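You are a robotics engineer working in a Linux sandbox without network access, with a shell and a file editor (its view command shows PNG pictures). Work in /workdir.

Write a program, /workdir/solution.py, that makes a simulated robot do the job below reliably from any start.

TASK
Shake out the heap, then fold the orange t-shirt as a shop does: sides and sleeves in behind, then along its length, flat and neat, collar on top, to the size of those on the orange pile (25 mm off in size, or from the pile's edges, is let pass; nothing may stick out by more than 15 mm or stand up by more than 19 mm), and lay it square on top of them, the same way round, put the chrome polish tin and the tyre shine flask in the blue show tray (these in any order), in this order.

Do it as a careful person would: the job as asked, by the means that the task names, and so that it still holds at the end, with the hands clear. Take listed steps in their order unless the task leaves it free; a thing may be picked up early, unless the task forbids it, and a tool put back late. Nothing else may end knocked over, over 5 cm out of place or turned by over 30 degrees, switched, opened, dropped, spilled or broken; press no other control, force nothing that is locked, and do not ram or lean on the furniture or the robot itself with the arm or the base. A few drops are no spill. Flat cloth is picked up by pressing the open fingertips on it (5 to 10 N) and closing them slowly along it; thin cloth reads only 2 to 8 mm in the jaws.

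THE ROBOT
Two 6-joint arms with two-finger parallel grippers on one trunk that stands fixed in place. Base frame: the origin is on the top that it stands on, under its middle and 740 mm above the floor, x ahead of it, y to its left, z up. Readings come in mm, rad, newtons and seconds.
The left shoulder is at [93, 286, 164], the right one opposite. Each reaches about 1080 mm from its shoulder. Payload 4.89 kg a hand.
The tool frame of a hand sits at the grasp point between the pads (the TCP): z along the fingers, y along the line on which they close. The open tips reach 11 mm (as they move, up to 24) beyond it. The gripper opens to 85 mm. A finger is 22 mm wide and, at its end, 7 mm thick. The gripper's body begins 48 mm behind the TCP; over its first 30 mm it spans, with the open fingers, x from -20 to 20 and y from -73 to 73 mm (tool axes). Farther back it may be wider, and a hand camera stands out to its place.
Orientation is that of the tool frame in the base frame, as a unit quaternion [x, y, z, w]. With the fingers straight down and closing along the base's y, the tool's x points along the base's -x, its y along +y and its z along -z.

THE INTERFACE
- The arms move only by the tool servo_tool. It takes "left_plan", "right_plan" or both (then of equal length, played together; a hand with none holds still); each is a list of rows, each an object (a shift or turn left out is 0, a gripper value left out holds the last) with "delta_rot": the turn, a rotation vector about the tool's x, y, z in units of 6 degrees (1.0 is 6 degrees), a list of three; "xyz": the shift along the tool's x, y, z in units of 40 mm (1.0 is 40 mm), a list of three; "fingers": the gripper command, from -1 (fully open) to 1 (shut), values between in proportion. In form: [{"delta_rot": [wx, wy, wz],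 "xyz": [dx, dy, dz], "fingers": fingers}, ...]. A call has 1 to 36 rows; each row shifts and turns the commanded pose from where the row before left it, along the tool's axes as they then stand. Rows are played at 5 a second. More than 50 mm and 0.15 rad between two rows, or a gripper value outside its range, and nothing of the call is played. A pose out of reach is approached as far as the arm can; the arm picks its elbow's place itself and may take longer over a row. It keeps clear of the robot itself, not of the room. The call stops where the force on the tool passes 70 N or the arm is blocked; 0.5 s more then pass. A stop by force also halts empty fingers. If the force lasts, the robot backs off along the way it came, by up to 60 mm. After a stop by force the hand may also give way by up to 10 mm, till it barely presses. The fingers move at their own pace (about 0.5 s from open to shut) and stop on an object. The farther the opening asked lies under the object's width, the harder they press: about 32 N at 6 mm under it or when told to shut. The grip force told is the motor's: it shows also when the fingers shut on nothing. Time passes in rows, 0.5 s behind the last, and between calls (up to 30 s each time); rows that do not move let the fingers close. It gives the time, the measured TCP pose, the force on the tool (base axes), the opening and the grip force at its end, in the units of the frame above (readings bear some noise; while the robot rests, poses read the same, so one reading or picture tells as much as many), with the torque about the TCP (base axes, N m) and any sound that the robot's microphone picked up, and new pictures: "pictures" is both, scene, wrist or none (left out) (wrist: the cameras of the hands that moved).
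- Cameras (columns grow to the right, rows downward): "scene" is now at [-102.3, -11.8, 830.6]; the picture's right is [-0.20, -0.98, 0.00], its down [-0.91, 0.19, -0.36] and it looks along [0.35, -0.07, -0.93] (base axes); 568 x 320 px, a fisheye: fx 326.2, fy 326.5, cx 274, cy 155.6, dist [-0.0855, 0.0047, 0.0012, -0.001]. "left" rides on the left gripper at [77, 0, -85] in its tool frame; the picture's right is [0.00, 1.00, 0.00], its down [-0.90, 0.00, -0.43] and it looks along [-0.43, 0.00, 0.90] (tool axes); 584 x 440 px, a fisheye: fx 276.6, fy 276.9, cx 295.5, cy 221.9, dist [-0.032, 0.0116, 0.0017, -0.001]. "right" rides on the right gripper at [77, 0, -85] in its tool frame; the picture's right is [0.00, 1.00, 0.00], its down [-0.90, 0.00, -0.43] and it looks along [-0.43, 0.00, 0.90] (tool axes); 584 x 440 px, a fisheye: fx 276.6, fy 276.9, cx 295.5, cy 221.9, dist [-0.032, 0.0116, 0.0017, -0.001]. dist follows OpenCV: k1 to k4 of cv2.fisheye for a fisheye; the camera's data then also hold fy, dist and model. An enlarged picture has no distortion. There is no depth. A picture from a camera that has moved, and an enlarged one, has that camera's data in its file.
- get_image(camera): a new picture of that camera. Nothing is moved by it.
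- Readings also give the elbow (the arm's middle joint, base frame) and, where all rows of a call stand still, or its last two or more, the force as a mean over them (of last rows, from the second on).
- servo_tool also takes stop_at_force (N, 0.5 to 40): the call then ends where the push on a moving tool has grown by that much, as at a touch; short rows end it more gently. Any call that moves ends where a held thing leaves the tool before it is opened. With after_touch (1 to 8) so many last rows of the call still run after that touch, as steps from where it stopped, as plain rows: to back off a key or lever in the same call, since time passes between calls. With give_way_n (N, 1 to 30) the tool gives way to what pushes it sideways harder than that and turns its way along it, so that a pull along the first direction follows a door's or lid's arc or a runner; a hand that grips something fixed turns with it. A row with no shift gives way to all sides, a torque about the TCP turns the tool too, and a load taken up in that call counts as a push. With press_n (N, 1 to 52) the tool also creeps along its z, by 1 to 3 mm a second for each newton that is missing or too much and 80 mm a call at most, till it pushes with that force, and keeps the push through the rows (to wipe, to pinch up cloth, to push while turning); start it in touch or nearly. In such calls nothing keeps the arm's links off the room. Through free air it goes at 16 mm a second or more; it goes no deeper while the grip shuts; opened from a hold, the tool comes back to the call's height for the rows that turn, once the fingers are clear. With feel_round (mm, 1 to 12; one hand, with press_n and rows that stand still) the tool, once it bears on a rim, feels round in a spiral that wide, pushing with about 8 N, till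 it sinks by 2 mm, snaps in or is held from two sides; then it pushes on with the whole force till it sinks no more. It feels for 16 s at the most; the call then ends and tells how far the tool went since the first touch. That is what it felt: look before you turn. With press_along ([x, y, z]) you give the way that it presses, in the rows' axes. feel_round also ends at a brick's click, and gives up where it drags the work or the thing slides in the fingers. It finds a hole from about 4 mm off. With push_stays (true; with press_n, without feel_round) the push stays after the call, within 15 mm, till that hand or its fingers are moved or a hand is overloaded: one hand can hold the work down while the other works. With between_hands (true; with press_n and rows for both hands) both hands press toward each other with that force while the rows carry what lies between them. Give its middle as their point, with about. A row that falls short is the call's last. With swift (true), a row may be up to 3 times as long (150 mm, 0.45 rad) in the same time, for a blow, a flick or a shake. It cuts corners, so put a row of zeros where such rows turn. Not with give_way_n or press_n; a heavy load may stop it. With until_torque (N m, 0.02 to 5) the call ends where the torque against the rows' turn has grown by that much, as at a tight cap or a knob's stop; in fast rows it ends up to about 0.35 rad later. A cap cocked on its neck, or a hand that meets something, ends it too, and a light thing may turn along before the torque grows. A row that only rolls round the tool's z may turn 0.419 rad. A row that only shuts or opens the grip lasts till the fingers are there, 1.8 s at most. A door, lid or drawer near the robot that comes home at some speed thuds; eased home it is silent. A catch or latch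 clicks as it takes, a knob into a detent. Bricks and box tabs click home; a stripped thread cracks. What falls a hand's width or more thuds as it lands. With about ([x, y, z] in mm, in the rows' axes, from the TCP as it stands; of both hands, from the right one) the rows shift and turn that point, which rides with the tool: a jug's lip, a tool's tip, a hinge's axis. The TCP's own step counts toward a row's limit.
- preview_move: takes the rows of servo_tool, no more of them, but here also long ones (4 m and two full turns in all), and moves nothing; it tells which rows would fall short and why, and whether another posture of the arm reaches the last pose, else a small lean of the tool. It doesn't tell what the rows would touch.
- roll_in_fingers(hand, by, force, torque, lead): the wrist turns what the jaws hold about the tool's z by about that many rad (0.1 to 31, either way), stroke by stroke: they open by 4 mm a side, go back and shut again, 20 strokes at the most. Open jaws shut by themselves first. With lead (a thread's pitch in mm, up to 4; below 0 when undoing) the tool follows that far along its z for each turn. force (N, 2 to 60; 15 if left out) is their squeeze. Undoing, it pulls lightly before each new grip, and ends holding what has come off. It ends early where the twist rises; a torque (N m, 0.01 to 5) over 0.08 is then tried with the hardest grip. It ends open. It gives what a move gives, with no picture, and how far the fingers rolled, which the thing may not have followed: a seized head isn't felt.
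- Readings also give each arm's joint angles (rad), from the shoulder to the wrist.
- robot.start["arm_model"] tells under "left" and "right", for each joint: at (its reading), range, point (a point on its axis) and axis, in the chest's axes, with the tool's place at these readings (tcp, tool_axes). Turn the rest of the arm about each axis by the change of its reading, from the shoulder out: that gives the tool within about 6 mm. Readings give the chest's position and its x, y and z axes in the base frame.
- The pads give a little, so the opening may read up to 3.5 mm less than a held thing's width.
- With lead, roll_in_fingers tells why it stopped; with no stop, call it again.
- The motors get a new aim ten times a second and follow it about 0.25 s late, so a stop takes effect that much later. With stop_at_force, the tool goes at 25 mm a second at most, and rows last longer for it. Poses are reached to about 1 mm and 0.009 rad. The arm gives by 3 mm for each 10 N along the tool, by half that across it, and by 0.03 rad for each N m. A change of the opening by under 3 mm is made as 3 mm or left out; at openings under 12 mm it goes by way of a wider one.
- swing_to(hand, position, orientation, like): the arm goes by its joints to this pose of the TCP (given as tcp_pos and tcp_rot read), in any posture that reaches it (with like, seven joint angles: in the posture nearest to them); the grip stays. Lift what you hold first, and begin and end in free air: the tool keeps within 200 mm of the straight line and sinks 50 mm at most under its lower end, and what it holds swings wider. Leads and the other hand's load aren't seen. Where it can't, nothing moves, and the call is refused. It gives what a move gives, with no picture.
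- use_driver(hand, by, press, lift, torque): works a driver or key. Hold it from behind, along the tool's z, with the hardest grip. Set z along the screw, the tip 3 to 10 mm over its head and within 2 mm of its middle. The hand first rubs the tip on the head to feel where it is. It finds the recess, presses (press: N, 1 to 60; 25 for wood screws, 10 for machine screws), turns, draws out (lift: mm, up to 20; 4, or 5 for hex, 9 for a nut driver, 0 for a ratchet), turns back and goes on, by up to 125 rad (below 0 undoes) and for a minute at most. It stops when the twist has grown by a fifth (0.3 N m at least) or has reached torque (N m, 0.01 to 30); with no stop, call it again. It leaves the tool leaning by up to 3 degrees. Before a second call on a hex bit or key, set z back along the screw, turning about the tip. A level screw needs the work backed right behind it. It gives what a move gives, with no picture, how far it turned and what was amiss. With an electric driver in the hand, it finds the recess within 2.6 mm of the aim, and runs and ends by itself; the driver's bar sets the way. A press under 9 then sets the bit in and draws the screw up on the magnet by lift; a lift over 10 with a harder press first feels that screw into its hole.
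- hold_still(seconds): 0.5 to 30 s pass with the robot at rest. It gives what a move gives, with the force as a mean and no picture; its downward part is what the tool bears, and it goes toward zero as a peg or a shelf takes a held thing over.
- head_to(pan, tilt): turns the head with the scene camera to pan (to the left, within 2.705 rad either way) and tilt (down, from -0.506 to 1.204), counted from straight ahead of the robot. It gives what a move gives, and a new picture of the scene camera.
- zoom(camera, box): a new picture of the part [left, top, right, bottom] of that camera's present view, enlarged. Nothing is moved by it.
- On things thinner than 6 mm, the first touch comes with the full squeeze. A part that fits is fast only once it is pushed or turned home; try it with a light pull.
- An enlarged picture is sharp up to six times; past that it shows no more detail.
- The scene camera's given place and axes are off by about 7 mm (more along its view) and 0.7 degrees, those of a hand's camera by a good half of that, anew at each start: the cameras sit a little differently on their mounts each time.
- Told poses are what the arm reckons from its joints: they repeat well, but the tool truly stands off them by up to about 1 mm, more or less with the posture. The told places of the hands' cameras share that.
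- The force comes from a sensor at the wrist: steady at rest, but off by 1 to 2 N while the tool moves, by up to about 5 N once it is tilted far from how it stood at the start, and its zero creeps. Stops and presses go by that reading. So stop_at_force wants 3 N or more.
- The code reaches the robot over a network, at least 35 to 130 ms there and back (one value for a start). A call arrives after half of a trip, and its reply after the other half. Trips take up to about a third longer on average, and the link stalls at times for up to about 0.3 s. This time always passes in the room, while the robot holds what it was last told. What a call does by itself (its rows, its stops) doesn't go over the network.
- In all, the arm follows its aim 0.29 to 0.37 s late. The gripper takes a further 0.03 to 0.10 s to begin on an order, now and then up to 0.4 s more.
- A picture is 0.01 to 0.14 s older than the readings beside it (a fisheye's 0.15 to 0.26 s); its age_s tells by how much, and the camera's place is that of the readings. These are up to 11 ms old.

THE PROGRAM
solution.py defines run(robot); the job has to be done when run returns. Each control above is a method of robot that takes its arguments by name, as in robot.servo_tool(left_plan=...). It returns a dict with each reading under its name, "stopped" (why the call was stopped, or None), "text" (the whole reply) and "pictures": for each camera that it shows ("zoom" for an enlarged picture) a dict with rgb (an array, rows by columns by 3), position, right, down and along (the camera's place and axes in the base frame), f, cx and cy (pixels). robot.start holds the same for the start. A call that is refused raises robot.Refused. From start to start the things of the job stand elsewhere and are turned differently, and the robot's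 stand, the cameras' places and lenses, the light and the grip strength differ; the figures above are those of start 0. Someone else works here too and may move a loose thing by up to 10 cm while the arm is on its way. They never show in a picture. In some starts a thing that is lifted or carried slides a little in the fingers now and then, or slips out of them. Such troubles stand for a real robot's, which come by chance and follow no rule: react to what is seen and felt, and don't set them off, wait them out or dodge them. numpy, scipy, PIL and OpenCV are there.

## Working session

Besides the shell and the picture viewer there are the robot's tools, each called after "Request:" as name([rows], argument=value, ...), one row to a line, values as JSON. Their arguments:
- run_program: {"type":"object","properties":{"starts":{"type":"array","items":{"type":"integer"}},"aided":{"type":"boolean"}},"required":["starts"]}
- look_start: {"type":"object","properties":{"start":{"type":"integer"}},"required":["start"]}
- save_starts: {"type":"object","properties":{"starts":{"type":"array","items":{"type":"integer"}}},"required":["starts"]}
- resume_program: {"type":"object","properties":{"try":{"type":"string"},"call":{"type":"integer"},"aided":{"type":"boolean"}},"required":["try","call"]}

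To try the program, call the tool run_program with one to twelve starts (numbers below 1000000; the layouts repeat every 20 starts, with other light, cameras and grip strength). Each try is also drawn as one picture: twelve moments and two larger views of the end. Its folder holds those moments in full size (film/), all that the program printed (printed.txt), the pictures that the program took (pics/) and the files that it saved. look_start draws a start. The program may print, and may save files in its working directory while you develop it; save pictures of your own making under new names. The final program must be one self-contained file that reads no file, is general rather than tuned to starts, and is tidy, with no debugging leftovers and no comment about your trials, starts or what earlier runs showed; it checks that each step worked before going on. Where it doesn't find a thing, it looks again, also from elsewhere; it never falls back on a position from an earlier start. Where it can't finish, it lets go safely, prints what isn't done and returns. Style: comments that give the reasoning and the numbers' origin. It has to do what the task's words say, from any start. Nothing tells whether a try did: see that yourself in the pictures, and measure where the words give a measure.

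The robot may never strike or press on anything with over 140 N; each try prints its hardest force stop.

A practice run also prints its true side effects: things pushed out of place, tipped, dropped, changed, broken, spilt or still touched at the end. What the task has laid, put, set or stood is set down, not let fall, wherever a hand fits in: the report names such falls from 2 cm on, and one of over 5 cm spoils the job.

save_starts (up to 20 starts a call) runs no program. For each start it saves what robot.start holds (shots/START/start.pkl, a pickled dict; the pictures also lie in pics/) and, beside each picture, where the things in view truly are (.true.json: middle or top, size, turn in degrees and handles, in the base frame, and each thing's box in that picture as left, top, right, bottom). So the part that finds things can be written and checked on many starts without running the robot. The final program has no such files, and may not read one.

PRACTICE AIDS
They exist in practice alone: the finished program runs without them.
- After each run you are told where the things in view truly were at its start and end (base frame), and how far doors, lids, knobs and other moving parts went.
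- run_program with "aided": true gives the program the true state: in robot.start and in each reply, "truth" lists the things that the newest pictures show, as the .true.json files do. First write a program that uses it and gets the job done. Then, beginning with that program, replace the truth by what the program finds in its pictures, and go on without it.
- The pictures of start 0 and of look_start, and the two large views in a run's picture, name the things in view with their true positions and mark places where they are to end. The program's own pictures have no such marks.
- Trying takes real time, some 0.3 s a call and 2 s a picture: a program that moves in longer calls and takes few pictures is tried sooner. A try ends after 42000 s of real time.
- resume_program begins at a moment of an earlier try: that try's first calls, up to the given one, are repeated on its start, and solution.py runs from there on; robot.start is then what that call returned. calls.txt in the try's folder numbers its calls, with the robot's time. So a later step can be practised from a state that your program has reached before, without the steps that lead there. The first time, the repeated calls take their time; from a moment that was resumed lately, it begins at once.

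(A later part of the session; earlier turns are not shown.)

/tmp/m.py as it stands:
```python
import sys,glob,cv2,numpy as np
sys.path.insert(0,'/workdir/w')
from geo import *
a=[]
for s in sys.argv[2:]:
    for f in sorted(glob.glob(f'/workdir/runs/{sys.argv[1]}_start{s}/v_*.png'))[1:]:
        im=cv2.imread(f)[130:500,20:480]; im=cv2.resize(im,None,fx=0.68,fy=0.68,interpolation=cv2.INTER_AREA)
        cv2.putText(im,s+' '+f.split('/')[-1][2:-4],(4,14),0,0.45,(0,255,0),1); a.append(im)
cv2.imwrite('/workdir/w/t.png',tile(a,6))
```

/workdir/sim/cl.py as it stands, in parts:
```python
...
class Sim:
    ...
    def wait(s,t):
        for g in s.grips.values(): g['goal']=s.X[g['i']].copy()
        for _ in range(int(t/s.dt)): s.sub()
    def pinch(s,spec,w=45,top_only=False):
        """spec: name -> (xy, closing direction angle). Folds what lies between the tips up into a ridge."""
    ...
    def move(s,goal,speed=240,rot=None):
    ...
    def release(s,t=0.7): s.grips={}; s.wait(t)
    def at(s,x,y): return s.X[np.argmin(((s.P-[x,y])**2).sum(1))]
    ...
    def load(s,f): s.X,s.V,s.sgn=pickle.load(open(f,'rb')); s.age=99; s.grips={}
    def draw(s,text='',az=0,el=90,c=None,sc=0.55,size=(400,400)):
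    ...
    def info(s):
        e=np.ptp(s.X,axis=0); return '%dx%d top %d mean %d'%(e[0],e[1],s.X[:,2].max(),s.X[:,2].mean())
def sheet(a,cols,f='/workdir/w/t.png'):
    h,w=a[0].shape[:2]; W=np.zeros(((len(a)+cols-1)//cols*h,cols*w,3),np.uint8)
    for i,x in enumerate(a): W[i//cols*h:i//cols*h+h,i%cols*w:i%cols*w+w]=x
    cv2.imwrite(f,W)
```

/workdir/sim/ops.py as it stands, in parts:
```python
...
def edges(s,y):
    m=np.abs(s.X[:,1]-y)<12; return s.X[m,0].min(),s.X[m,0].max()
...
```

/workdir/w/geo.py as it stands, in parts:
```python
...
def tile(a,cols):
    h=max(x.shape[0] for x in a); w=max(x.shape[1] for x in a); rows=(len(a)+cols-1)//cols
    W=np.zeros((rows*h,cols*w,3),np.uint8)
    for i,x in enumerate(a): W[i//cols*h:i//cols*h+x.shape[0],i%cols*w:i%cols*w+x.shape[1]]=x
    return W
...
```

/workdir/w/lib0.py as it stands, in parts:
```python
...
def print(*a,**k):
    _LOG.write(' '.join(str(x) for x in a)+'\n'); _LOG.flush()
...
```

```bash
cd /workdir && python3 /tmp/m.py 007 1 6 5; cat runs/007_start6/log.txt | cut -c1-200
```

```text
start 6
  1 head_to                   wall   2.8 t=1.4 L[520 293 348] w85.2 F[0.1, 0.0, 0.3] R[ 548 -118  303] w85.2 F[-0.1, -0.2, 0.0] 
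      T [[642.0, 158.0, 4.0], [549.0, 213.0, 2.0], [715.0, 250.0, 12.0], [576.0, 128.0, 1.0]] [515.0, 318.0, 5.0] 0.12 144.0
  2 servo_tool                wall   3.1 t=3.7 L[601 600 450] w85.2 F[-0.6, -0.8, -0.2] R[ 548 -118  303] w85.2 F[0.1, -0.1, 0.0] 
      T [[642.0, 158.0, 4.0], [549.0, 213.0, 2.0], [715.0, 250.0, 12.0], [576.0, 128.0, 1.0]] [515.0, 318.0, 5.0] 0.12 144.0
  3 servo_tool look heap      wall   5.1 t=6.8 L[446 263 630] w85.2 F[0.1, -0.3, -0.4] R[ 381 -297  400] w85.2 F[0.5, 0.4, 0.4] 
      T [[642.0, 158.0, 4.0], [549.0, 213.0, 2.0], [715.0, 250.0, 12.0], [576.0, 128.0, 1.0]] [515.0, 318.0, 5.0] 0.12 144.0
  4 hold_still                wall   1.0 t=7.9 L[446 263 630] w85.2 F[0.3, -0.2, -0.4] R[ 381 -297  400] w85.2 F[0.3, 0.1, 0.1] 
      T [[642.0, 158.0, 4.0], [549.0, 213.0, 2.0], [715.0, 250.0, 12.0], [576.0, 128.0, 1.0]] [515.0, 318.0, 5.0] 0.12 144.0
  5 get_image                 wall   1.4 t=None L[446 263 630] w85.2 F[0.3, -0.2, -0.4] R[ 381 -297  400] w85.2 F[0.3, 0.1, 0.1] 
      T [[642.0, 158.0, 4.0], [549.0, 213.0, 2.0], [715.0, 250.0, 12.0], [576.0, 128.0, 1.0]] [515.0, 318.0, 5.0] 0.12 144.0
  6 zoom                      wall   1.8 t=None L[446 263 630] w85.2 F[0.3, -0.2, -0.4] R[ 381 -297  400] w85.2 F[0.3, 0.1, 0.1] 
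      T [[642.0, 158.0, 4.0], [549.0, 213.0, 2.0], [715.0, 250.0, 12.0], [576.0, 128.0, 1.0]] [515.0, 318.0, 5.0] 0.12 144.0
  pinch left [ 674. -309.   32.] tilt 0.0
  7 servo_tool pinch over     wall   3.1 t=10.0 L[695 260 103] w70.4 F[0.4, 0.3, 0.0] R[ 381 -297  400] w85.2 F[0.4, 0.0, 0.1] 
      T [[642.0, 158.0, 4.0], [549.0, 213.0, 2.0], [715.0, 250.0, 12.0], [576.0, 128.0, 1.0]] [515.0, 318.0, 5.0] 0.12 144.0
  8 servo_tool pinch down     wall  15.4 t=11.1 L[696 259  32] w70.4 F[-0.7, -0.9, -0.3] R[ 381 -297  400] w85.2 F[0.5, 0.1, 0.1] 
      T [[642.0, 158.0, 4.0], [549.0, 213.0, 2.0], [716.0, 251.0, 12.0], [576.0, 128.0, 1.0]] [515.0, 318.0, 5.0] 0.12 144.0
  9 servo_tool pinch shut     wall 359.4 t=19.1 L[696 259  26] w6.4 F[0.3, 0.9, 6.3] R[ 381 -297  400] w85.2 F[0.5, -0.1, 0.1] 
      T [[642.0, 158.0, 4.0], [549.0, 213.0, 2.0], [714.0, 261.0, 13.0], [576.0, 128.0, 1.0]] [515.0, 319.0, 5.0] 0.11 144.0
 10 servo_tool lift           wall 166.1 t=22.9 L[553 215 879] w6.0 F[-0.1, -1.5, -0.3] R[ 381 -297  400] w85.2 F[-0.1, -0.2, 0.1] 
      T [[664.0, 236.0, 116.0], [556.0, 220.0, 327.0], [567.0, 199.0, 885.0], [526.0, 211.0, 219.0]] [488.0, 270.0, 570.0] 0.07 896.0
 11 servo_tool shake          wall 114.2 t=25.9 L[553 215 879] w6.0 F[-0.5, -1.6, -0.5] R[ 381 -297  400] w85.2 F[0.2, 0.1, 0.2] 
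      T [[569.0, 309.0, 114.0], [582.0, 186.0, 330.0], [567.0, 199.0, 885.0], [573.0, 168.0, 219.0]] [486.0, 218.0, 562.0] 0.07 896.0
 12 servo_tool line           wall 219.6 t=30.8 L[239 672  36] w6.0 F[0.6, -1.8, 3.5] R[ 381 -297  400] w85.2 F[0.1, -0.1, -0.1] 
      T [[694.0, 146.0, 2.0], [422.0, 318.0, 2.0], [249.0, 658.0, 23.0], [514.0, 162.0, 1.0]] [311.0, 450.0, 2.0] 0.3 57.0
 13 servo_tool release        wall 138.9 t=33.4 L[239 674 110] w60.4 F[0.1, -0.7, -0.3] R[ 381 -297  400] w85.2 F[-0.1, 0.0, -0.3] 
      T [[694.0, 146.0, 2.0], [422.0, 317.0, 2.0], [168.0, 701.0, -23.0], [514.0, 162.0, 1.0]] [311.0, 450.0, 2.0] 0.31 56.0
 14 servo_tool look line      wall  18.3 t=35.8 L[448 262 629] w85.2 F[0.0, -0.4, 0.0] R[ 382 -296  399] w85.2 F[0.2, 0.1, 0.2] 
      T [[694.0, 146.0, 2.0], [422.0, 317.0, 2.0], [168.0, 701.0, -23.0], [514.0, 162.0, 1.0]] [311.0, 450.0, 2.0] 0.31 56.0
 15 hold_still                wall   1.0 t=36.9 L[448 262 630] w85.2 F[0.1, -0.8, -0.2] R[ 382 -297  400] w85.2 F[0.5, -0.2, -0.1] 
      T [[694.0, 146.0, 2.0], [422.0, 317.0, 2.0], [168.0, 701.0, -23.0], [514.0, 162.0, 1.0]] [311.0, 450.0, 2.0] 0.31 56.0
 16 get_image                 wall   1.8 t=None L[448 262 630] w85.2 F[0.1, -0.8, -0.2] R[ 382 -297  400] w85.2 F[0.5, -0.2, -0.1] 
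      T [[694.0, 146.0, 2.0], [422.0, 317.0, 2.0], [168.0, 701.0, -23.0], [514.0, 162.0, 1.0]] [311.0, 450.0, 2.0] 0.31 56.0
 17 zoom                      wall   1.6 t=None L[448 262 630] w85.2 F[0.1, -0.8, -0.2] R[ 382 -297  400] w85.2 F[0.5, -0.2, -0.1] 
      T [[694.0, 146.0, 2.0], [422.0, 317.0, 2.0], [168.0, 701.0, -23.0], [514.0, 162.0, 1.0]] [311.0, 450.0, 2.0] 0.31 56.0
line 671.8232771947706
  pinch left [635. 304.  29.] tilt 0.0
  pinch right [ 580. -366.   29.] tilt 0.0
 18 servo_tool pinch over     wall   4.3 t=39.7 L[234 662  98] w60.4 F[0.0, 0.0, 0.0] R[668 151  96] w60.4 F[0.0, 0.2, 0.1] 
      T [[694.0, 146.0, 2.0], [422.0, 317.0, 2.0], [168.0, 701.0, -23.0], [514.0, 162.0, 1.0]] [311.0, 450.0, 2.0] 0.31 56.0
 19 servo_tool pinch down     wall  14.6 t=40.8 L[234 663  28] w60.4 F[0.2, -0.5, -0.2] R[670 151  29] w60.4 F[0.0, -0.3, 0.2] 
      T [[694.0, 146.0, 2.0], [422.0, 317.0, 2.0], [170.0, 701.0, -28.0], [514.0, 162.0, 1.0]] [311.0, 450.0, 2.0] 0.31 56.0
 20 servo_tool pinch shut     wall 128.6 t=43.9 L[235 664  27] w7.2 F[-0.9, -3.2, 16.7] R[670 152  25] w3.6 F[1.1, 0.0, 7.0] 
      T [[683.0, 132.0, 9.0], [422.0, 317.0, 2.0], [182.0, 712.0, -18.0], [514.0, 162.0, 1.0]] [310.0, 450.0, 2.0] 0.3 56.0
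 21 servo_tool diag up        wall 132.8 t=47.2 L[442 698 539] w6.8 F[-1.1, -2.9, -0.7] R[134  32 537] w3.2 F[1.8, 2.7, -1.1] 
      T [[128.0, 8.0, 522.0], [260.0, 366.0, 233.0], [448.0, 772.0, 495.0], [255.0, 317.0, 121.0]] [379.0, 624.0, 295.0] 0.14 549.0
 22 servo_tool diag lay       wall 183.1 t=51.3 L[650 381  44] w6.8 F[0.3, 0.1, 0.2] R[607 -13  33] w3.2 F[-0.4, 0.0, 0.6] 
      T [[601.0, -37.0, 17.0], [408.0, 298.0, 2.0], [671.0, 465.0, 23.0], [260.0, 317.0, 1.0]] [559.0, 536.0, 17.0] 0.35 80.0
 23 servo_tool release        wall  69.6 t=53.1 L[649 382 121] w60.4 F[-0.3, -0.4, -0.7] R[607 -13 108] w60.4 F[0.2, -0.3, -0.1] 
      T [[608.0, -42.0, 5.0], [408.0, 298.0, 2.0], [708.0, 431.0, 7.0], [260.0, 316.0, 1.0]] [550.0, 543.0, 4.0] 0.36 76.0
 24 servo_tool look diag      wall  35.6 t=55.6 L[446 261 629] w85.2 F[-0.2, -0.9, -0.6] R[ 382 -297  400] w85.2 F[0.3, 0.1, 0.1] 
      T [[608.0, -42.0, 5.0], [408.0, 298.0, 2.0], [708.0, 431.0, 7.0], [260.0, 316.0, 1.0]] [550.0, 543.0, 4.0] 0.36 76.0
 25 hold_still                wall   1.0 t=56.7 L[447 261 629] w85.2 F[-0.2, -0.6, -0.4] R[ 382 -297  399] w85.2 F[0.2, 0.1, 0.1] 
      T [[608.0, -42.0, 5.0], [408.0, 298.0, 2.0], [708.0, 431.0, 7.0], [260.0, 316.0, 1.0]] [550.0, 543.0, 4.0] 0.36 76.0
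 26 get_image                 wall   1.2 t=None L[447 261 629] w85.2 F[-0.2, -0.6, -0.4] R[ 382 -297  399] w85.2 F[0.2, 0.1, 0.1] 
      T [[608.0, -42.0, 5.0], [408.0, 298.0, 2.0], [708.0, 431.0, 7.0], [260.0, 316.0, 1.0]] [550.0, 543.0, 4.0] 0.36 76.0
 27 zoom                      wall   1.3 t=None L[447 261 629] w85.2 F[-0.2, -0.6, -0.4] R[ 382 -297  399] w85.2 F[0.2, 0.1, 0.1] 
      T [[608.0, -42.0, 5.0], [408.0, 298.0, 2.0], [708.0, 431.0, 7.0], [260.0, 316.0, 1.0]] [550.0, 543.0, 4.0] 0.36 76.0
side 0 485.72111224539464
  pinch left [556.  31.  30.] tilt 0.0
  pinch right [ 412. -433.   30.] tilt 0.0
 28 servo_tool pinch over     wall   4.3 t=59.1 L[371 413  99] w45.2 F[0.2, -0.5, -0.1] R[597 -15 101] w45.2 F[0.4, 0.3, -0.1] 
      T [[608.0, -42.0, 5.0], [408.0, 298.0, 2.0], [708.0, 431.0, 7.0], [260.0, 316.0, 1.0]] [550.0, 543.0, 4.0] 0.36 76.0
 29 servo_tool pinch down     wall  16.3 t=60.2 L[371 414  29] w45.2 F[-0.1, -0.2, -0.5] R[598 -14  29] w45.2 F[-0.1, -0.3, 0.6] 
      T [[620.0, -42.0, 2.0], [408.0, 298.0, 2.0], [708.0, 431.0, 7.0], [260.0, 316.0, 1.0]] [550.0, 543.0, 4.0] 0.36 76.0
 30 servo_tool pinch shut     wall 125.5 t=63.7 L[372 414  26] w3.6 F[0.0, -0.1, 8.6] R[599 -14  29] w2.8 F[0.7, 0.9, 6.3] 
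      T [[609.0, -46.0, 2.0], [408.0, 298.0, 2.0], [709.0, 432.0, 7.0], [267.0, 337.0, 1.0]] [533.0, 541.0, 8.0] 0.35 76.0
 31 servo_tool side up        wall 115.6 t=67.1 L[322 442 638] w3.2 F[0.3, -1.4, -1.3] R[712  54 636] w2.4 F[-0.4, -0.7, -0.5] 
      T [[735.0, 30.0, 611.0], [733.0, 66.0, 150.0], [361.0, 422.0, 57.0], [339.0, 388.0, 508.0]] [281.0, 486.0, 413.0] 0.09 633.0
 32 zoom                      wall   2.8 t=None L[322 442 638] w3.2 F[0.3, -1.4, -1.3] R[712  54 636] w2.4 F[-0.4, -0.7, -0.5] 
      T [[735.0, 30.0, 611.0], [737.0, 70.0, 150.0], [359.0, 418.0, 57.0], [339.0, 389.0, 508.0]] [281.0, 486.0, 413.0] 0.1 633.0
 33 servo_tool side lay       wall 177.0 t=71.9 L[149 274  30] w3.2 F[1.9, -0.2, 4.2] R[ 541 -116   29] w2.4 F[-0.5, 1.8, 0.7] 
      T [[568.0, -148.0, 5.0], [833.0, 173.0, 2.0], [339.0, 398.0, 1.0], [220.0, 283.0, 1.0]] [233.0, 471.0, 2.0] 0.77 31.0
 34 servo_tool release        wall 114.1 t=74.0 L[150 274 104] w50.4 F[-0.8, 0.1, -0.4] R[ 541 -116  103] w50.4 F[0.3, -0.2, -0.3] 
      T [[563.0, -143.0, 13.0], [832.0, 172.0, 2.0], [338.0, 398.0, 1.0], [217.0, 277.0, 1.0]] [234.0, 471.0, 2.0] 0.77 32.0
 35 servo_tool look flat      wall  17.8 t=76.0 L[447 260 629] w85.2 F[-0.5, -0.5, -0.9] R[ 382 -295  401] w85.2 F[-0.1, -0.2, 0.0] 
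      T [[563.0, -143.0, 13.0], [832.0, 172.0, 2.0], [338.0, 398.0, 1.0], [217.0, 277.0, 1.0]] [234.0, 471.0, 2.0] 0.77 32.0
 36 hold_still                wall   0.9 t=77.0 L[448 261 629] w85.2 F[-0.5, -0.6, -0.7] R[ 382 -295  401] w85.2 F[0.3, 0.4, -0.3] 
      T [[563.0, -143.0, 13.0], [832.0, 172.0, 2.0], [338.0, 398.0, 1.0], [217.0, 277.0, 1.0]] [234.0, 471.0, 2.0] 0.77 32.0
 37 get_image                 wall   2.1 t=None L[448 261 629] w85.2 F[-0.5, -0.6, -0.7] R[ 382 -295  401] w85.2 F[0.3, 0.4, -0.3] 
      T [[563.0, -143.0, 13.0], [832.0, 172.0, 2.0], [338.0, 398.0, 1.0], [217.0, 277.0, 1.0]] [234.0, 471.0, 2.0] 0.77 32.0
 38 zoom                      wall   1.7 t=None L[448 261 629] w85.2 F[-0.5, -0.6, -0.7] R[ 382 -295  401] w85.2 F[0.3, 0.4, -0.3] 
      T [[563.0, -143.0, 13.0], [832.0, 172.0, 2.0], [338.0, 398.0, 1.0], [217.0, 277.0, 1.0]] [234.0, 471.0, 2.0] 0.77 32.0
  pinch left [359. 126.  30.] tilt 38.0
  pinch right [ 363. -476.   28.] tilt 0.0
 39 servo_tool near over      wall   6.0 t=80.4 L[166 342 100] w40.0 F[0.3, -0.8, -0.6] R[594 -79 100] w40.4 F[0.0, 0.1, 0.2] 
      T [[563.0, -143.0, 13.0], [832.0, 172.0, 2.0], [338.0, 398.0, 1.0], [217.0, 277.0, 1.0]] [234.0, 471.0, 2.0] 0.77 32.0
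 40 servo_tool near down      wall  15.6 t=81.5 L[165 343  31] w40.0 F[-0.2, -1.0, -1.1] R[594 -80  29] w40.4 F[-0.1, 0.1, 0.3] 
      T [[563.0, -143.0, 13.0], [832.0, 172.0, 2.0], [338.0, 398.0, 1.0], [217.0, 277.0, 1.0]] [234.0, 471.0, 2.0] 0.77 32.0
 41 servo_tool near shut      wall 320.7 t=88.8 L[163 346  27] w4.8 F[0.6, -1.4, 11.1] R[595 -80  26] w4.8 F[0.1, 0.5, 9.0] 
      T [[581.0, -130.0, 9.0], [826.0, 162.0, 2.0], [332.0, 393.0, 1.0], [217.0, 277.0, 1.0]] [218.0, 460.0, 2.0] 0.75 32.0
 42 servo_tool near up        wall 101.2 t=91.0 L[290 486 247] w3.2 F[0.0, -0.6, -0.2] R[730  52 245] w4.4 F[-0.5, 0.1, -0.4] 
      T [[743.0, 27.0, 173.0], [826.0, 162.0, 2.0], [332.0, 394.0, 1.0], [353.0, 415.0, 53.0]] [271.0, 507.0, 100.0] 0.32 248.0
 43 servo_tool near lay       wall 104.7 t=93.4 L[163 354  49] w3.2 F[0.7, -0.3, -1.0] R[592 -86  44] w4.4 F[-0.2, 0.4, 0.3] 
      ! left hand out of reach, approached as far as the arm can: row 8 (row 8: the arm would meet the robot's body; short by 15.0 mm and 0.07 rad)
      T [[630.0, -84.0, 2.0], [821.0, 157.0, 2.0], [332.0, 393.0, 1.0], [330.0, 395.0, 11.0]] [214.0, 460.0, 2.0] 0.65 43.0
 44 servo_tool release        wall  52.5 t=95.1 L[163 355 124] w35.2 F[-0.2, -0.7, -1.2] R[592 -86 118] w35.6 F[-0.4, 0.3, -0.1] 
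      T [[629.0, -81.0, 2.0], [821.0, 157.0, 2.0], [332.0, 393.0, 1.0], [331.0, 395.0, 11.0]] [216.0, 461.0, 2.0] 0.66 32.0
 45 servo_tool look near      wall   4.5 t=97.2 L[446 260 629] w85.2 F[-0.6, -0.5, 0.3] R[ 384 -299  400] w85.2 F[0.1, 0.3, -0.3] 
      T [[629.0, -81.0, 2.0], [821.0, 157.0, 2.0], [332.0, 393.0, 1.0], [331.0, 395.0, 11.0]] [216.0, 461.0, 2.0] 0.66 32.0
 46 hold_still                wall   0.9 t=98.3 L[447 260 629] w85.2 F[-0.5, 0.1, -0.3] R[ 384 -299  400] w85.2 F[0.0, 0.2, -0.1] 
      T [[629.0, -81.0, 2.0], [821.0, 157.0, 2.0], [332.0, 393.0, 1.0], [331.0, 395.0, 11.0]] [216.0, 461.0, 2.0] 0.66 32.0
 47 get_image                 wall   1.6 t=None L[447 260 629] w85.2 F[-0.5, 0.1, -0.3] R[ 384 -299  400] w85.2 F[0.0, 0.2, -0.1] 
      T [[629.0, -81.0, 2.0], [821.0, 157.0, 2.0], [332.0, 393.0, 1.0], [331.0, 395.0, 11.0]] [216.0, 461.0, 2.0] 0.66 32.0
 48 zoom                      wall   1.4 t=None L[447 260 629] w85.2 F[-0.5, 0.1, -0.3] R[ 384 -299  400] w85.2 F[0.0, 0.2, -0.1] 
      T [[629.0, -81.0, 2.0], [821.0, 157.0, 2.0], [332.0, 393.0, 1.0], [331.0, 395.0, 11.0]] [216.0, 461.0, 2.0] 0.66 32.0
  pinch left [619. 149.  28.] tilt 0.0
  pinch right [ 611. -454.   28.] tilt 0.0
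 49 servo_tool far over       wall   4.4 t=101.1 L[331 542  99] w40.4 F[-0.4, 0.4, -0.4] R[754 110  99] w40.4 F[0.0, 0.0, 0.3] 
      T [[629.0, -81.0, 2.0], [821.0, 157.0, 2.0], [332.0, 393.0, 1.0], [331.0, 395.0, 11.0]] [216.0, 461.0, 2.0] 0.66 32.0
 50 servo_tool far down       wall  18.7 t=102.3 L[332 543  28] w40.4 F[0.2, -0.4, 0.5] R[754 110  28] w40.4 F[-0.6, 0.1, 0.1] 
      T [[629.0, -81.0, 2.0], [821.0, 157.0, 2.0], [332.0, 393.0, 1.0], [331.0, 395.0, 11.0]] [216.0, 461.0, 2.0] 0.66 32.0
 51 servo_tool far shut       wall 299.6 t=109.6 L[333 544  27] w4.8 F[0.8, -0.3, 8.9] R[754 111  27] w4.4 F[0.3, 0.3, 8.7] 
      T [[630.0, -80.0, 2.0], [810.0, 143.0, 2.0], [332.0, 393.0, 1.0], [333.0, 395.0, 12.0]] [226.0, 469.0, 2.0] 0.65 28.0
 52 servo_tool far up         wall  93.1 t=112.0 L[194 415 247] w3.2 F[1.8, -0.5, -1.8] R[620 -25 245] w4.4 F[-0.5, 0.9, -0.9] 
      T [[626.0, -81.0, 2.0], [634.0, -27.0, 102.0], [233.0, 365.0, 22.0], [334.0, 396.0, 3.0]] [164.0, 418.0, 98.0] 0.24 242.0
 53 servo_tool far lay        wall 130.2 t=114.7 L[343 560  28] w3.2 F[-1.3, -2.7, 8.3] R[771 121  28] w4.4 F[-1.8, -0.6, 6.2] 
      T [[639.0, -71.0, 2.0], [715.0, 45.0, 1.0], [247.0, 376.0, 9.0], [345.0, 406.0, 1.0]] [238.0, 486.0, 2.0] 0.55 25.0
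 54 servo_tool release        wall  59.7 t=116.6 L[343 560 101] w35.2 F[-0.5, -0.6, -0.3] R[771 122 100] w35.2 F[-0.1, -0.3, -0.2] 
      T [[638.0, -71.0, 2.0], [703.0, 40.0, 2.0], [247.0, 374.0, 10.0], [345.0, 405.0, 1.0]] [234.0, 482.0, 2.0] 0.55 25.0
 55 servo_tool look far       wall   3.8 t=118.4 L[344 559 200] w84.8 F[-0.1, -0.5, -0.5] R[770 120 162] w84.8 F[-0.2, -0.1, -0.1] 
      ! right hand out of reach, approached as far as the arm can: row 1 (row 1: joint 3 at its end (1 is at the shoulder); short by 38.0 mm and 0.0 rad)
      T [[638.0, -71.0, 2.0], [703.0, 40.0, 2.0], [247.0, 374.0, 10.0], [345.0, 405.0, 1.0]] [234.0, 482.0, 2.0] 0.55 25.0
 56 hold_still                wall   0.9 t=119.5 L[344 559 200] w84.8 F[-0.1, -0.5, -0.6] R[770 120 162] w84.8 F[0.1, 0.1, -0.3] 
      T [[638.0, -71.0, 2.0], [703.0, 40.0, 2.0], [247.0, 374.0, 10.0], [345.0, 405.0, 1.0]] [234.0, 482.0, 2.0] 0.55 25.0
 57 get_image                 wall   1.4 t=None L[344 559 200] w84.8 F[-0.1, -0.5, -0.6] R[770 120 162] w84.8 F[0.1, 0.1, -0.3] 
      T [[638.0, -71.0, 2.0], [703.0, 40.0, 2.0], [247.0, 374.0, 10.0], [345.0, 405.0, 1.0]] [234.0, 482.0, 2.0] 0.55 25.0
 58 zoom                      wall   1.3 t=None L[344 559 200] w84.8 F[-0.1, -0.5, -0.6] R[770 120 162] w84.8 F[0.1, 0.1, -0.3] 
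      T [[638.0, -71.0, 2.0], [703.0, 40.0, 2.0], [247.0, 374.0, 10.0], [345.0, 405.0, 1.0]] [234.0, 482.0, 2.0] 0.55 25.0
  pinch left [ 618. -160.   33.] tilt 0.0
  pinch right [ 444. -157.   33.] tilt 0.0
 59 servo_tool len over       wall   4.6 t=122.1 L[549 324 102] w50.0 F[0.7, 0.0, -0.6] R[425 202 104] w50.0 F[-0.1, -0.1, 0.4] 
      T [[638.0, -71.0, 2.0], [703.0, 40.0, 2.0], [247.0, 374.0, 10.0], [345.0, 405.0, 1.0]] [234.0, 482.0, 2.0] 0.55 25.0
 60 servo_tool len down       wall  25.0 t=123.2 L[550 324  32] w50.0 F[0.7, 0.6, 0.4] R[426 203  32] w50.0 F[-0.1, -0.2, 0.1] 
      T [[638.0, -71.0, 2.0], [703.0, 40.0, 2.0], [247.0, 374.0, 10.0], [345.0, 405.0, 1.0]] [234.0, 482.0, 2.0] 0.55 25.0
 61 servo_tool len shut       wall 180.4 t=126.1 L[551 324  28] w3.6 F[0.1, 1.1, 9.4] R[426 204  26] w3.2 F[-1.6, -0.3, 10.7] 
      T [[627.0, -60.0, 2.0], [697.0, 56.0, 1.0], [261.0, 365.0, 11.0], [359.0, 394.0, 1.0]] [251.0, 473.0, 2.0] 0.51 32.0
 62 servo_tool len up         wall 148.2 t=128.6 L[461 421 307] w3.2 F[-0.1, -0.7, -1.6] R[333 293 306] w3.2 F[0.5, 0.4, -0.5] 
      T [[409.0, 189.0, 2.0], [458.0, 348.0, 2.0], [400.0, 335.0, 2.0], [304.0, 286.0, 10.0]] [332.0, 386.0, 6.0] 0.18 301.0
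 63 servo_tool len lay        wall 132.3 t=131.7 L[657 218  39] w3.2 F[-0.5, 0.1, 1.7] R[528  93  38] w3.2 F[-0.1, 0.6, 0.7] 
      T [[430.0, 168.0, 2.0], [476.0, 326.0, 1.0], [419.0, 309.0, 1.0], [346.0, 255.0, 4.0]] [361.0, 370.0, 2.0] 0.31 46.0
 64 servo_tool release        wall  72.2 t=133.4 L[658 218 114] w40.4 F[0.0, -0.6, -0.4] R[528  94 113] w40.0 F[0.1, 0.1, -0.3] 
      T [[430.0, 168.0, 2.0], [475.0, 326.0, 1.0], [418.0, 309.0, 1.0], [345.0, 255.0, 4.0]] [361.0, 370.0, 2.0] 0.31 44.0
 65 servo_tool look packet    wall   7.8 t=136.2 L[446 264 629] w85.2 F[0.0, -0.2, -0.1] R[ 384 -297  401] w85.2 F[0.0, 0.3, 0.1] 
      T [[430.0, 168.0, 2.0], [475.0, 326.0, 1.0], [418.0, 309.0, 1.0], [345.0, 255.0, 4.0]] [361.0, 370.0, 2.0] 0.31 44.0
 66 hold_still                wall   0.9 t=137.3 L[446 264 629] w85.2 F[0.1, -0.2, -0.5] R[ 384 -297  401] w85.2 F[0.1, 0.1, -0.2] 
      T [[430.0, 168.0, 2.0], [475.0, 326.0, 1.0], [418.0, 309.0, 1.0], [345.0, 255.0, 4.0]] [361.0, 370.0, 2.0] 0.31 44.0
 67 get_image                 wall   1.6 t=None L[446 264 629] w85.2 F[0.1, -0.2, -0.5] R[ 384 -297  401] w85.2 F[0.1, 0.1, -0.2] 
      T [[430.0, 168.0, 2.0], [475.0, 326.0, 1.0], [418.0, 309.0, 1.0], [345.0, 255.0, 4.0]] [361.0, 370.0, 2.0] 0.31 44.0
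 68 zoom                      wall   1.8 t=None L[446 264 629] w85.2 F[0.1, -0.2, -0.5] R[ 384 -297  401] w85.2 F[0.1, 0.1, -0.2] 
      T [[430.0, 168.0, 2.0], [475.0, 326.0, 1.0], [418.0, 309.0, 1.0], [345.0, 255.0, 4.0]] [361.0, 370.0, 2.0] 0.31 44.0
```

View /workdir/w/t.png

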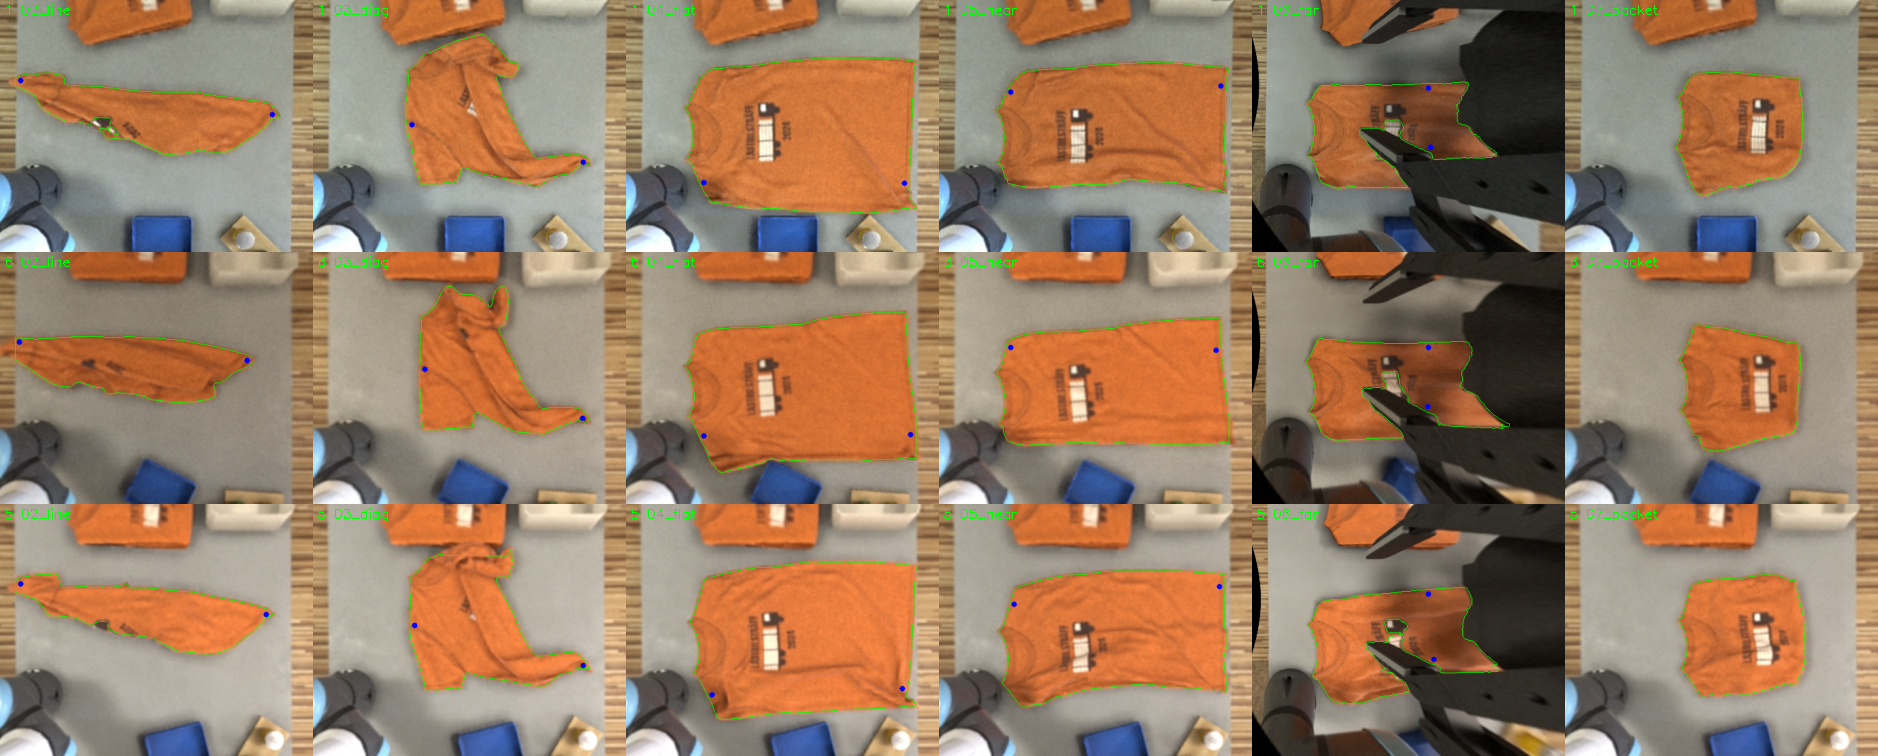

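View /workdir/runs/007_start6/film.png

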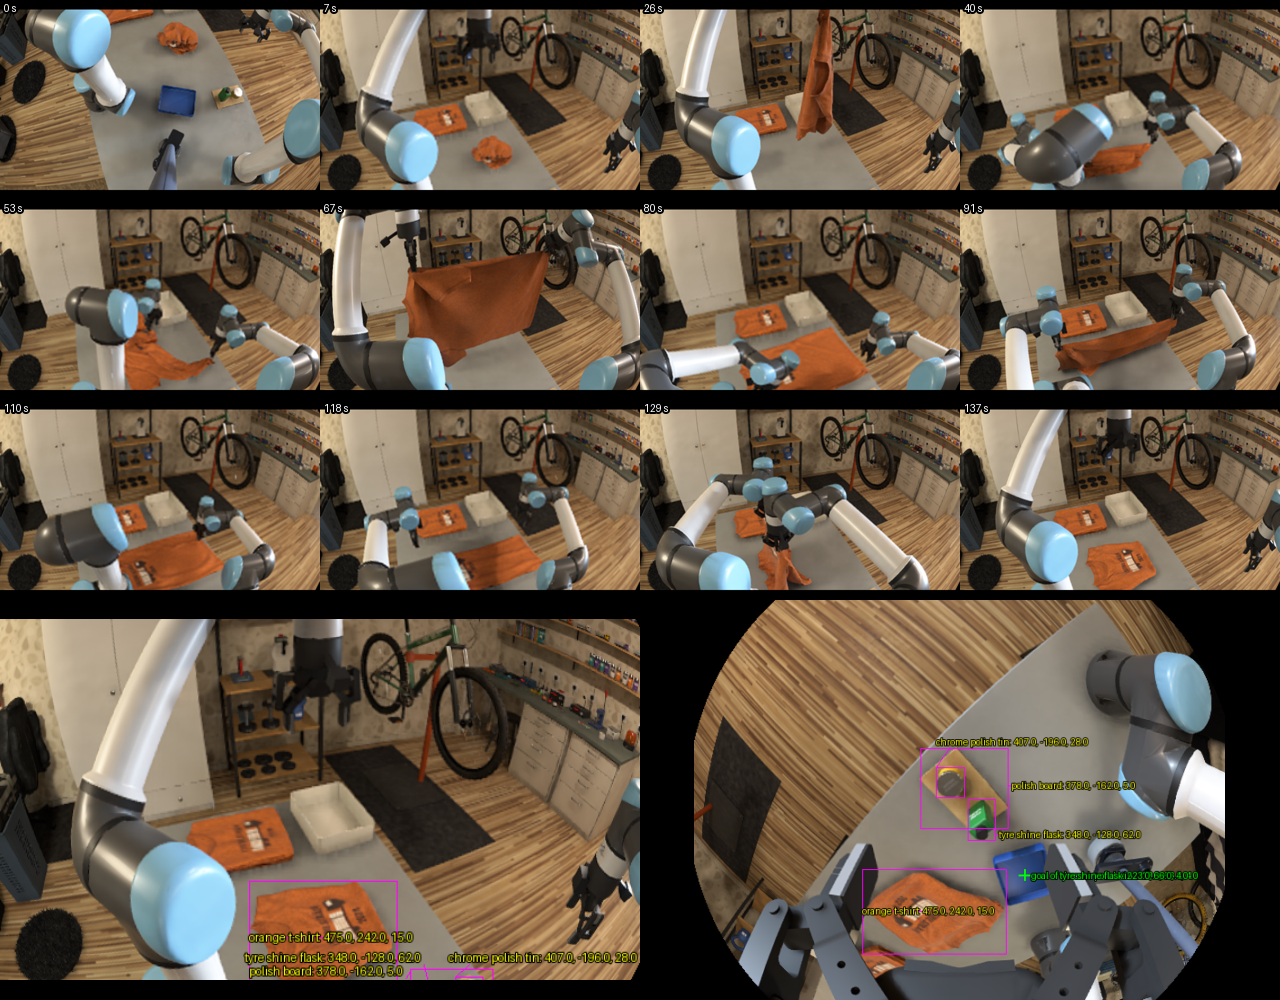

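```bash
cd /workdir && python3 - <<'E'
import sys,glob,cv2,numpy as np
sys.path.insert(0,'w')
from geo import *
a=[]
for s in (5,9,13,6,1):
    z=sorted(glob.glob(f'runs/007_start{s}/pics/*_zoom.png'))
    r=sorted(glob.glob(f'runs/007_start{s}/pics/*_right.png'))
    print(s,[x[-12:-9] for x in z],[x[-13:-10] for x in r])
    for f in (r[3],r[5],r[7]):
        im=cv2.imread(f)[60:360,140:440]; cv2.putText(im,f'{s} '+f[-13:-4],(4,14),0,0.45,(0,255,0),1); a.append(im)
    for f in (z[4],z[5]):
        im=cv2.resize(cv2.imread(f),(300,300),interpolation=cv2.INTER_AREA); cv2.putText(im,f'{s} '+f[-12:-4],(4,14),0,0.45,(0,255,0),1); a.append(im)
cv2.imwrite('w/t.png',tile(a,5))
E
```

```text
5 ['007', '020', '032', '039', '046', '059', '072', '084'] ['000', '003', '017', '021', '029', '033', '043', '047', '052', '053', '056', '060', '065', '066', '068', '073', '077', '078', '080']
9 ['006', '020', '033', '039', '047', '060', '072', '084'] ['000', '003', '017', '021', '030', '034', '043', '048', '053', '054', '056', '061', '065', '066', '068', '073', '077', '078', '080']
13 ['007', '021', '034', '041', '048', '061', '073', '084'] ['000', '003', '017', '022', '031', '035', '045', '049', '054', '055', '057', '062', '066', '067', '069', '074', '078', '079', '081']
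6 ['007', '020', '032', '038', '045', '058', '070', '082'] ['000', '003', '017', '021', '029', '033', '042', '046', '051', '052', '054', '059', '063', '064', '066', '071', '075', '076', '078']
1 ['007', '021', '033', '040', '047', '060', '073', '085'] ['000', '003', '017', '022', '030', '034', '044', '048', '053', '054', '056', '061', '066', '067', '069', '074', '078', '079', '081']
```

View /workdir/w/t.png

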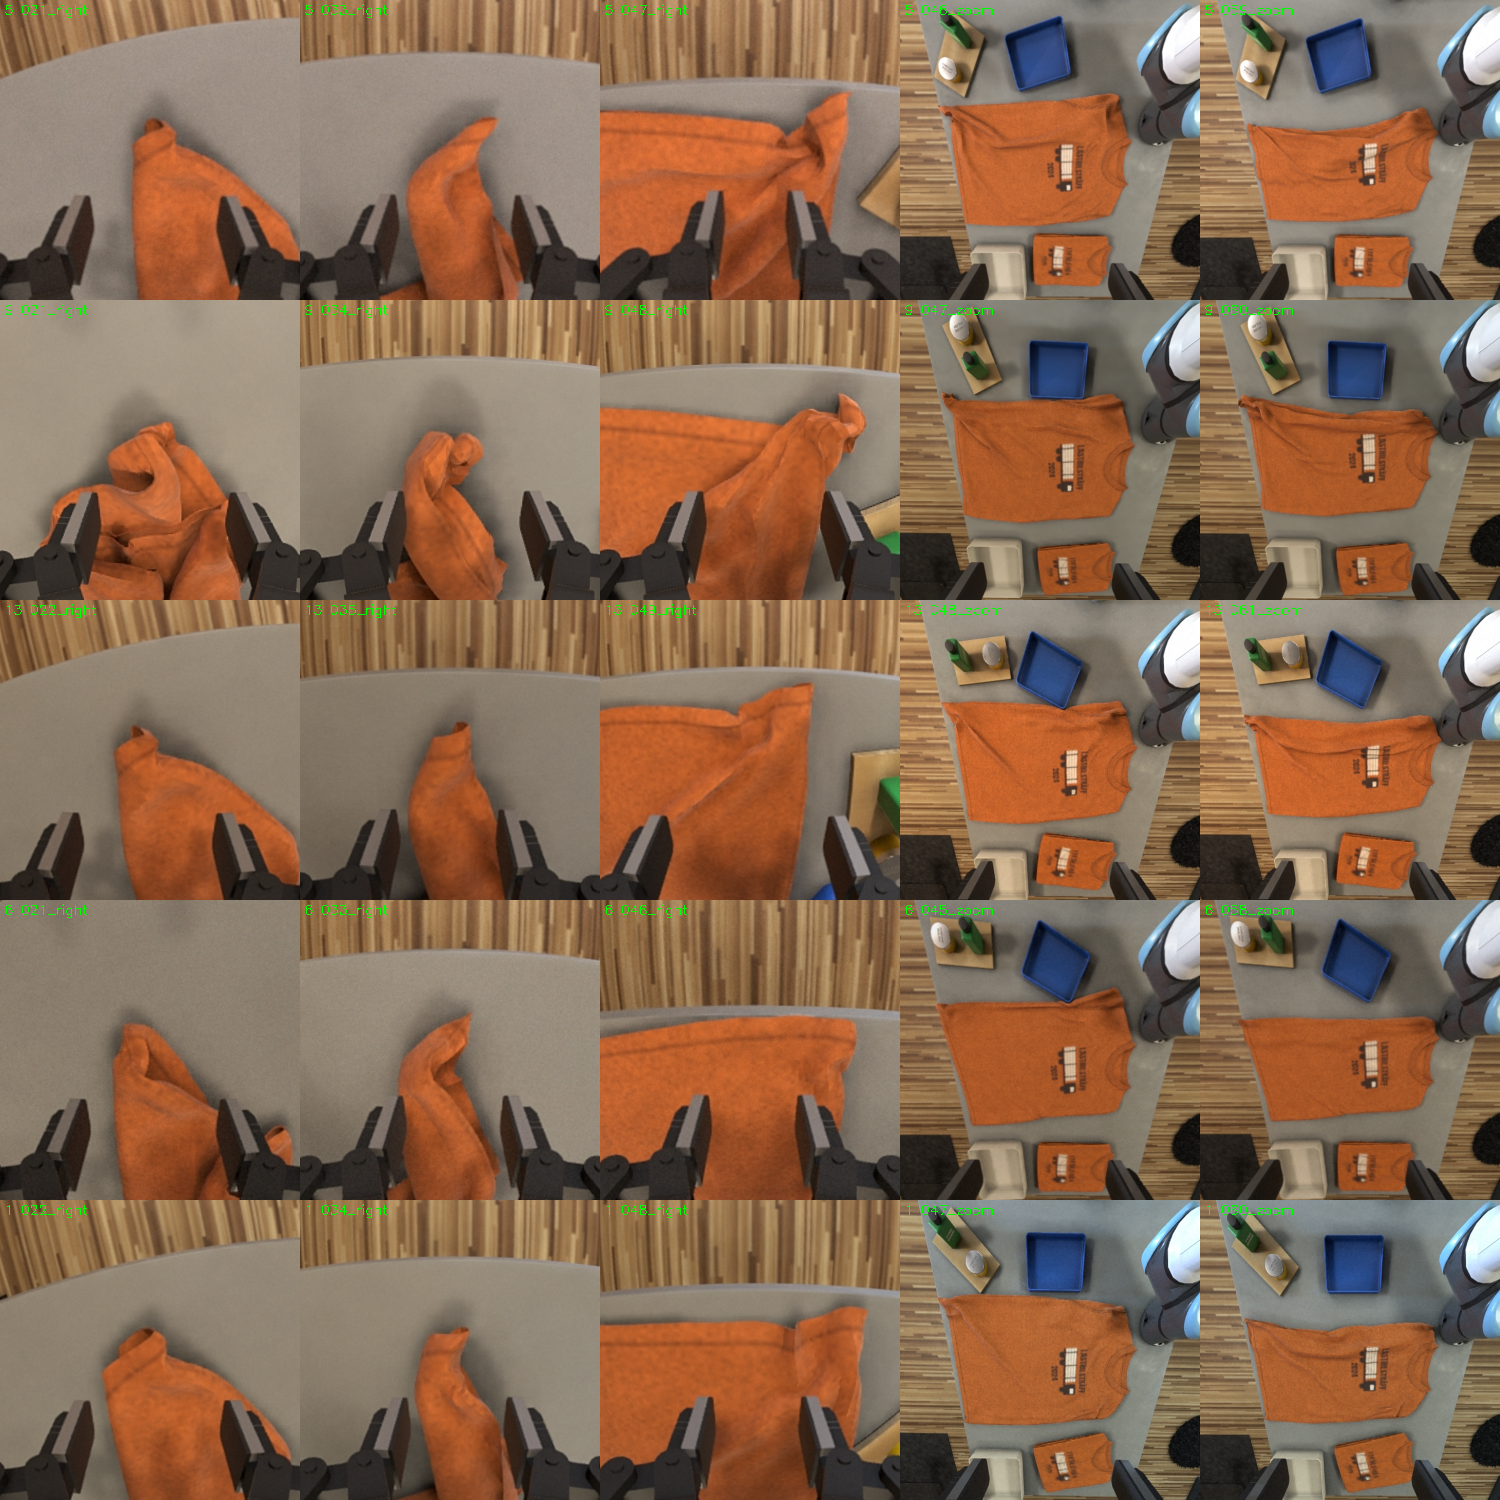

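```bash
cd /workdir/sim && cat t6.py t7.py sh.py | head -80
cat > t8.py <<'E'
from ops import *
import sys
h=int(sys.argv[1]); out=[]
for (mu,muc,a,b) in [(0.6,0.5,0,0),(0.6,0.5,40,0),(0.6,0.5,40,20),(0.4,0.8,40,0)]:
    s=Sim(h,mu=mu,muc=muc); xf=135
    s.pinch({'L':(np.array([xf,612.]),0),'R':(np.array([xf,15.]),0)},40)
    L=s.grips['L']['p']+4*Y; R=s.grips['R']['p']-4*Y
    two=lambda t,z:{'L':L+X*t+z*Z,'R':R+X*t+z*Z}
    s.move(two(-60,120),400); s.move(two(-120,330),400); s.move(two(-50,500),400); s.wait(0.5); s.draw('hang',az=90,el=20)
    s.move(two(-270-a,250-b)); s.draw('rev',az=0,el=5)
    s.move(two(-120,110)); s.draw('mid',az=0,el=5); s.move(two(-20,25)); s.move(two(20,4)); s.release()
    t='%s %s'%((mu,muc,a,b),s.info()); print(t,[tuple(np.round(edges(s,y)).astype(int).tolist()) for y in (20,200,400,580)],s.at(-229,0).round(),s.at(229,0).round(),flush=True)
    s.draw(t); s.draw('',el=-90); out+=s.shots
pickle.dump(out,open(f'sh{h}.pkl','wb'))
E
(OMP_NUM_THREADS=1 python3 t8.py 17 & OMP_NUM_THREADS=1 python3 t8.py 24; wait); python3 - <<'E'
import pickle,sys
sys.path.insert(0,'/workdir/sim')
from cl import sheet
import cv2
a=pickle.load(open('/workdir/sim/sh17.pkl','rb')); b=pickle.load(open('/workdir/sim/sh24.pkl','rb'))
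r=[]
for i in range(0,len(a),5): r+=a[i:i+5]+b[i+3:i+5]
sheet([cv2.resize(x,(280,280),interpolation=cv2.INTER_AREA) for x in r],7)
E
```

```text
from ops import *
import sys
c=float(sys.argv[1]); s=Sim(c=c)
for ang,back in ((80,100),(45,100),(80,120)):
    s.boxes=[]; s.load('roll%d_130.pkl'%c); y=s.X[:,1].max()-back; a,b=edges(s,y); y0=s.X[:,1].min(); xm=(a+b)/2
    s.boxes=[(xm+320-140,xm+320+140,y0+200,y0+560,39)]
    A=press(s,{'L':(b-20,y),'R':(a+20,y)},4); L=A['L']; R=A['R']
    two=lambda x,t,z,n=0:{'L':L+(x-n)*X+t*Y+z*Z,'R':R+(x+n)*X+t*Y+z*Z}
    s.move(two(0,0,22,10),60,rot={'L':ry(-ang),'R':ry(ang)})
    s.move(two(0,-40,150,6)); s.move(two(0,-170,330,4)); s.move(two(320,-75,340,4)); s.wait(0.6); s.draw('up',az=130,el=15)
    s.move(two(320,-60,290,4)); s.move(two(320,100,130,4)); s.move(two(320,200,62,8)); s.draw('down',az=130,el=25); s.release(1); s.draw(s.info())
pickle.dump(s.shots,open('sh%d.pkl'%c,'wb'))
from ops import *
import sys
c=float(sys.argv[1]); s=Sim(c=c)
def widths(s):
    y1=s.X[:,1].max(); y0=s.X[:,1].min()
    return ' '.join('%d'%np.ptp(s.X[np.abs(s.X[:,1]-y)<25,0]) for y in (y0+30,(y0+y1)/2,y1-70))
for H,b_,top in ((170,170,0),(170,170,1),(120,190,0),(120,190,1),(80,200,1)):
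    s.load('strip%d.pkl'%c); y=s.X[:,1].max()-355; a,b=edges(s,y); y0=s.X[:,1].min()
    A=press(s,{'L':(b-20,y),'R':(a+20,y)},2); L=A['L']+3*X; R=A['R']-3*X
    if top:
        for g in s.grips.values():
            m=np.abs(s.P[g['i'],0])<135; g['i']=g['i'][m]; g['loc']=g['loc'][m]; g['goal']=g['goal'][m]
    two=lambda t,z:{'L':L+t*Y+z*Z,'R':R+t*Y+z*Z}
    s.move(two(25,H*0.5)); s.move(two(H*0.7,H)); s.move(two(b_,H)); he=s.X[:,1].min()-y; s.move(two(he-150,H)); s.move(two(he-290,H*0.45)); s.move(two(he-325,14)); s.release(); s.draw(s.info()+' %d'%he); s.draw('below '+widths(s),el=-90)
    print(c,H,b_,top,s.info(),int(he),widths(s))
pickle.dump(s.shots,open('sh%d.pkl'%c,'wb'))
import sys
from cl import *
a=[pickle.load(open('sh%s.pkl'%c,'rb')) for c in sys.argv[1:]]; n=max(len(x) for x in a); w=min(400,1900//n)
sheet([cv2.resize(x,(w,w),interpolation=cv2.INTER_AREA) for r in a for x in r+[r[0]*0]*(n-len(r))],n)
(0.6, 0.5, 0, 0) 275x676 top 24 mean 4 [(-107, 153), (-114, 152), (-103, 140), (-108, 154)] [-47. -19.   2.] [51. -1.  2.]
(0.6, 0.5, 0, 0) 282x671 top 24 mean 4 [(-115, 163), (-99, 159), (-89, 153), (-82, 166)] [-41.  -4.   2.] [77. -1.  2.]
(0.6, 0.5, 40, 0) 276x677 top 24 mean 4 [(-117, 153), (-116, 153), (-104, 141), (-108, 154)] [-59. -19.   2.] [51. -1.  2.]
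(0.6, 0.5, 40, 20) 276x676 top 24 mean 4 [(-116, 153), (-116, 152), (-104, 141), (-109, 154)] [-57. -19.   2.] [51. -1.  2.]
(0.6, 0.5, 40, 0) 278x668 top 23 mean 4 [(-114, 164), (-107, 159), (-101, 155), (-101, 163)] [-33.  -1.   2.] [77. -2.  2.]
(0.4, 0.8, 40, 0) 278x678 top 23 mean 4 [(-110, 156), (-109, 148), (-104, 145), (-90, 154)] [-51. -18.   2.] [52.  2.  2.]
(0.6, 0.5, 40, 20) 279x668 top 23 mean 4 [(-114, 164), (-109, 160), (-100, 155), (-100, 164)] [-36.  -2.   2.] [78. -2.  2.]
(0.4, 0.8, 40, 0) 266x667 top 23 mean 3 [(-99, 162), (-102, 162), (-104, 160), (-103, 162)] [-4.  2.  2.] [76. -2.  2.]
```

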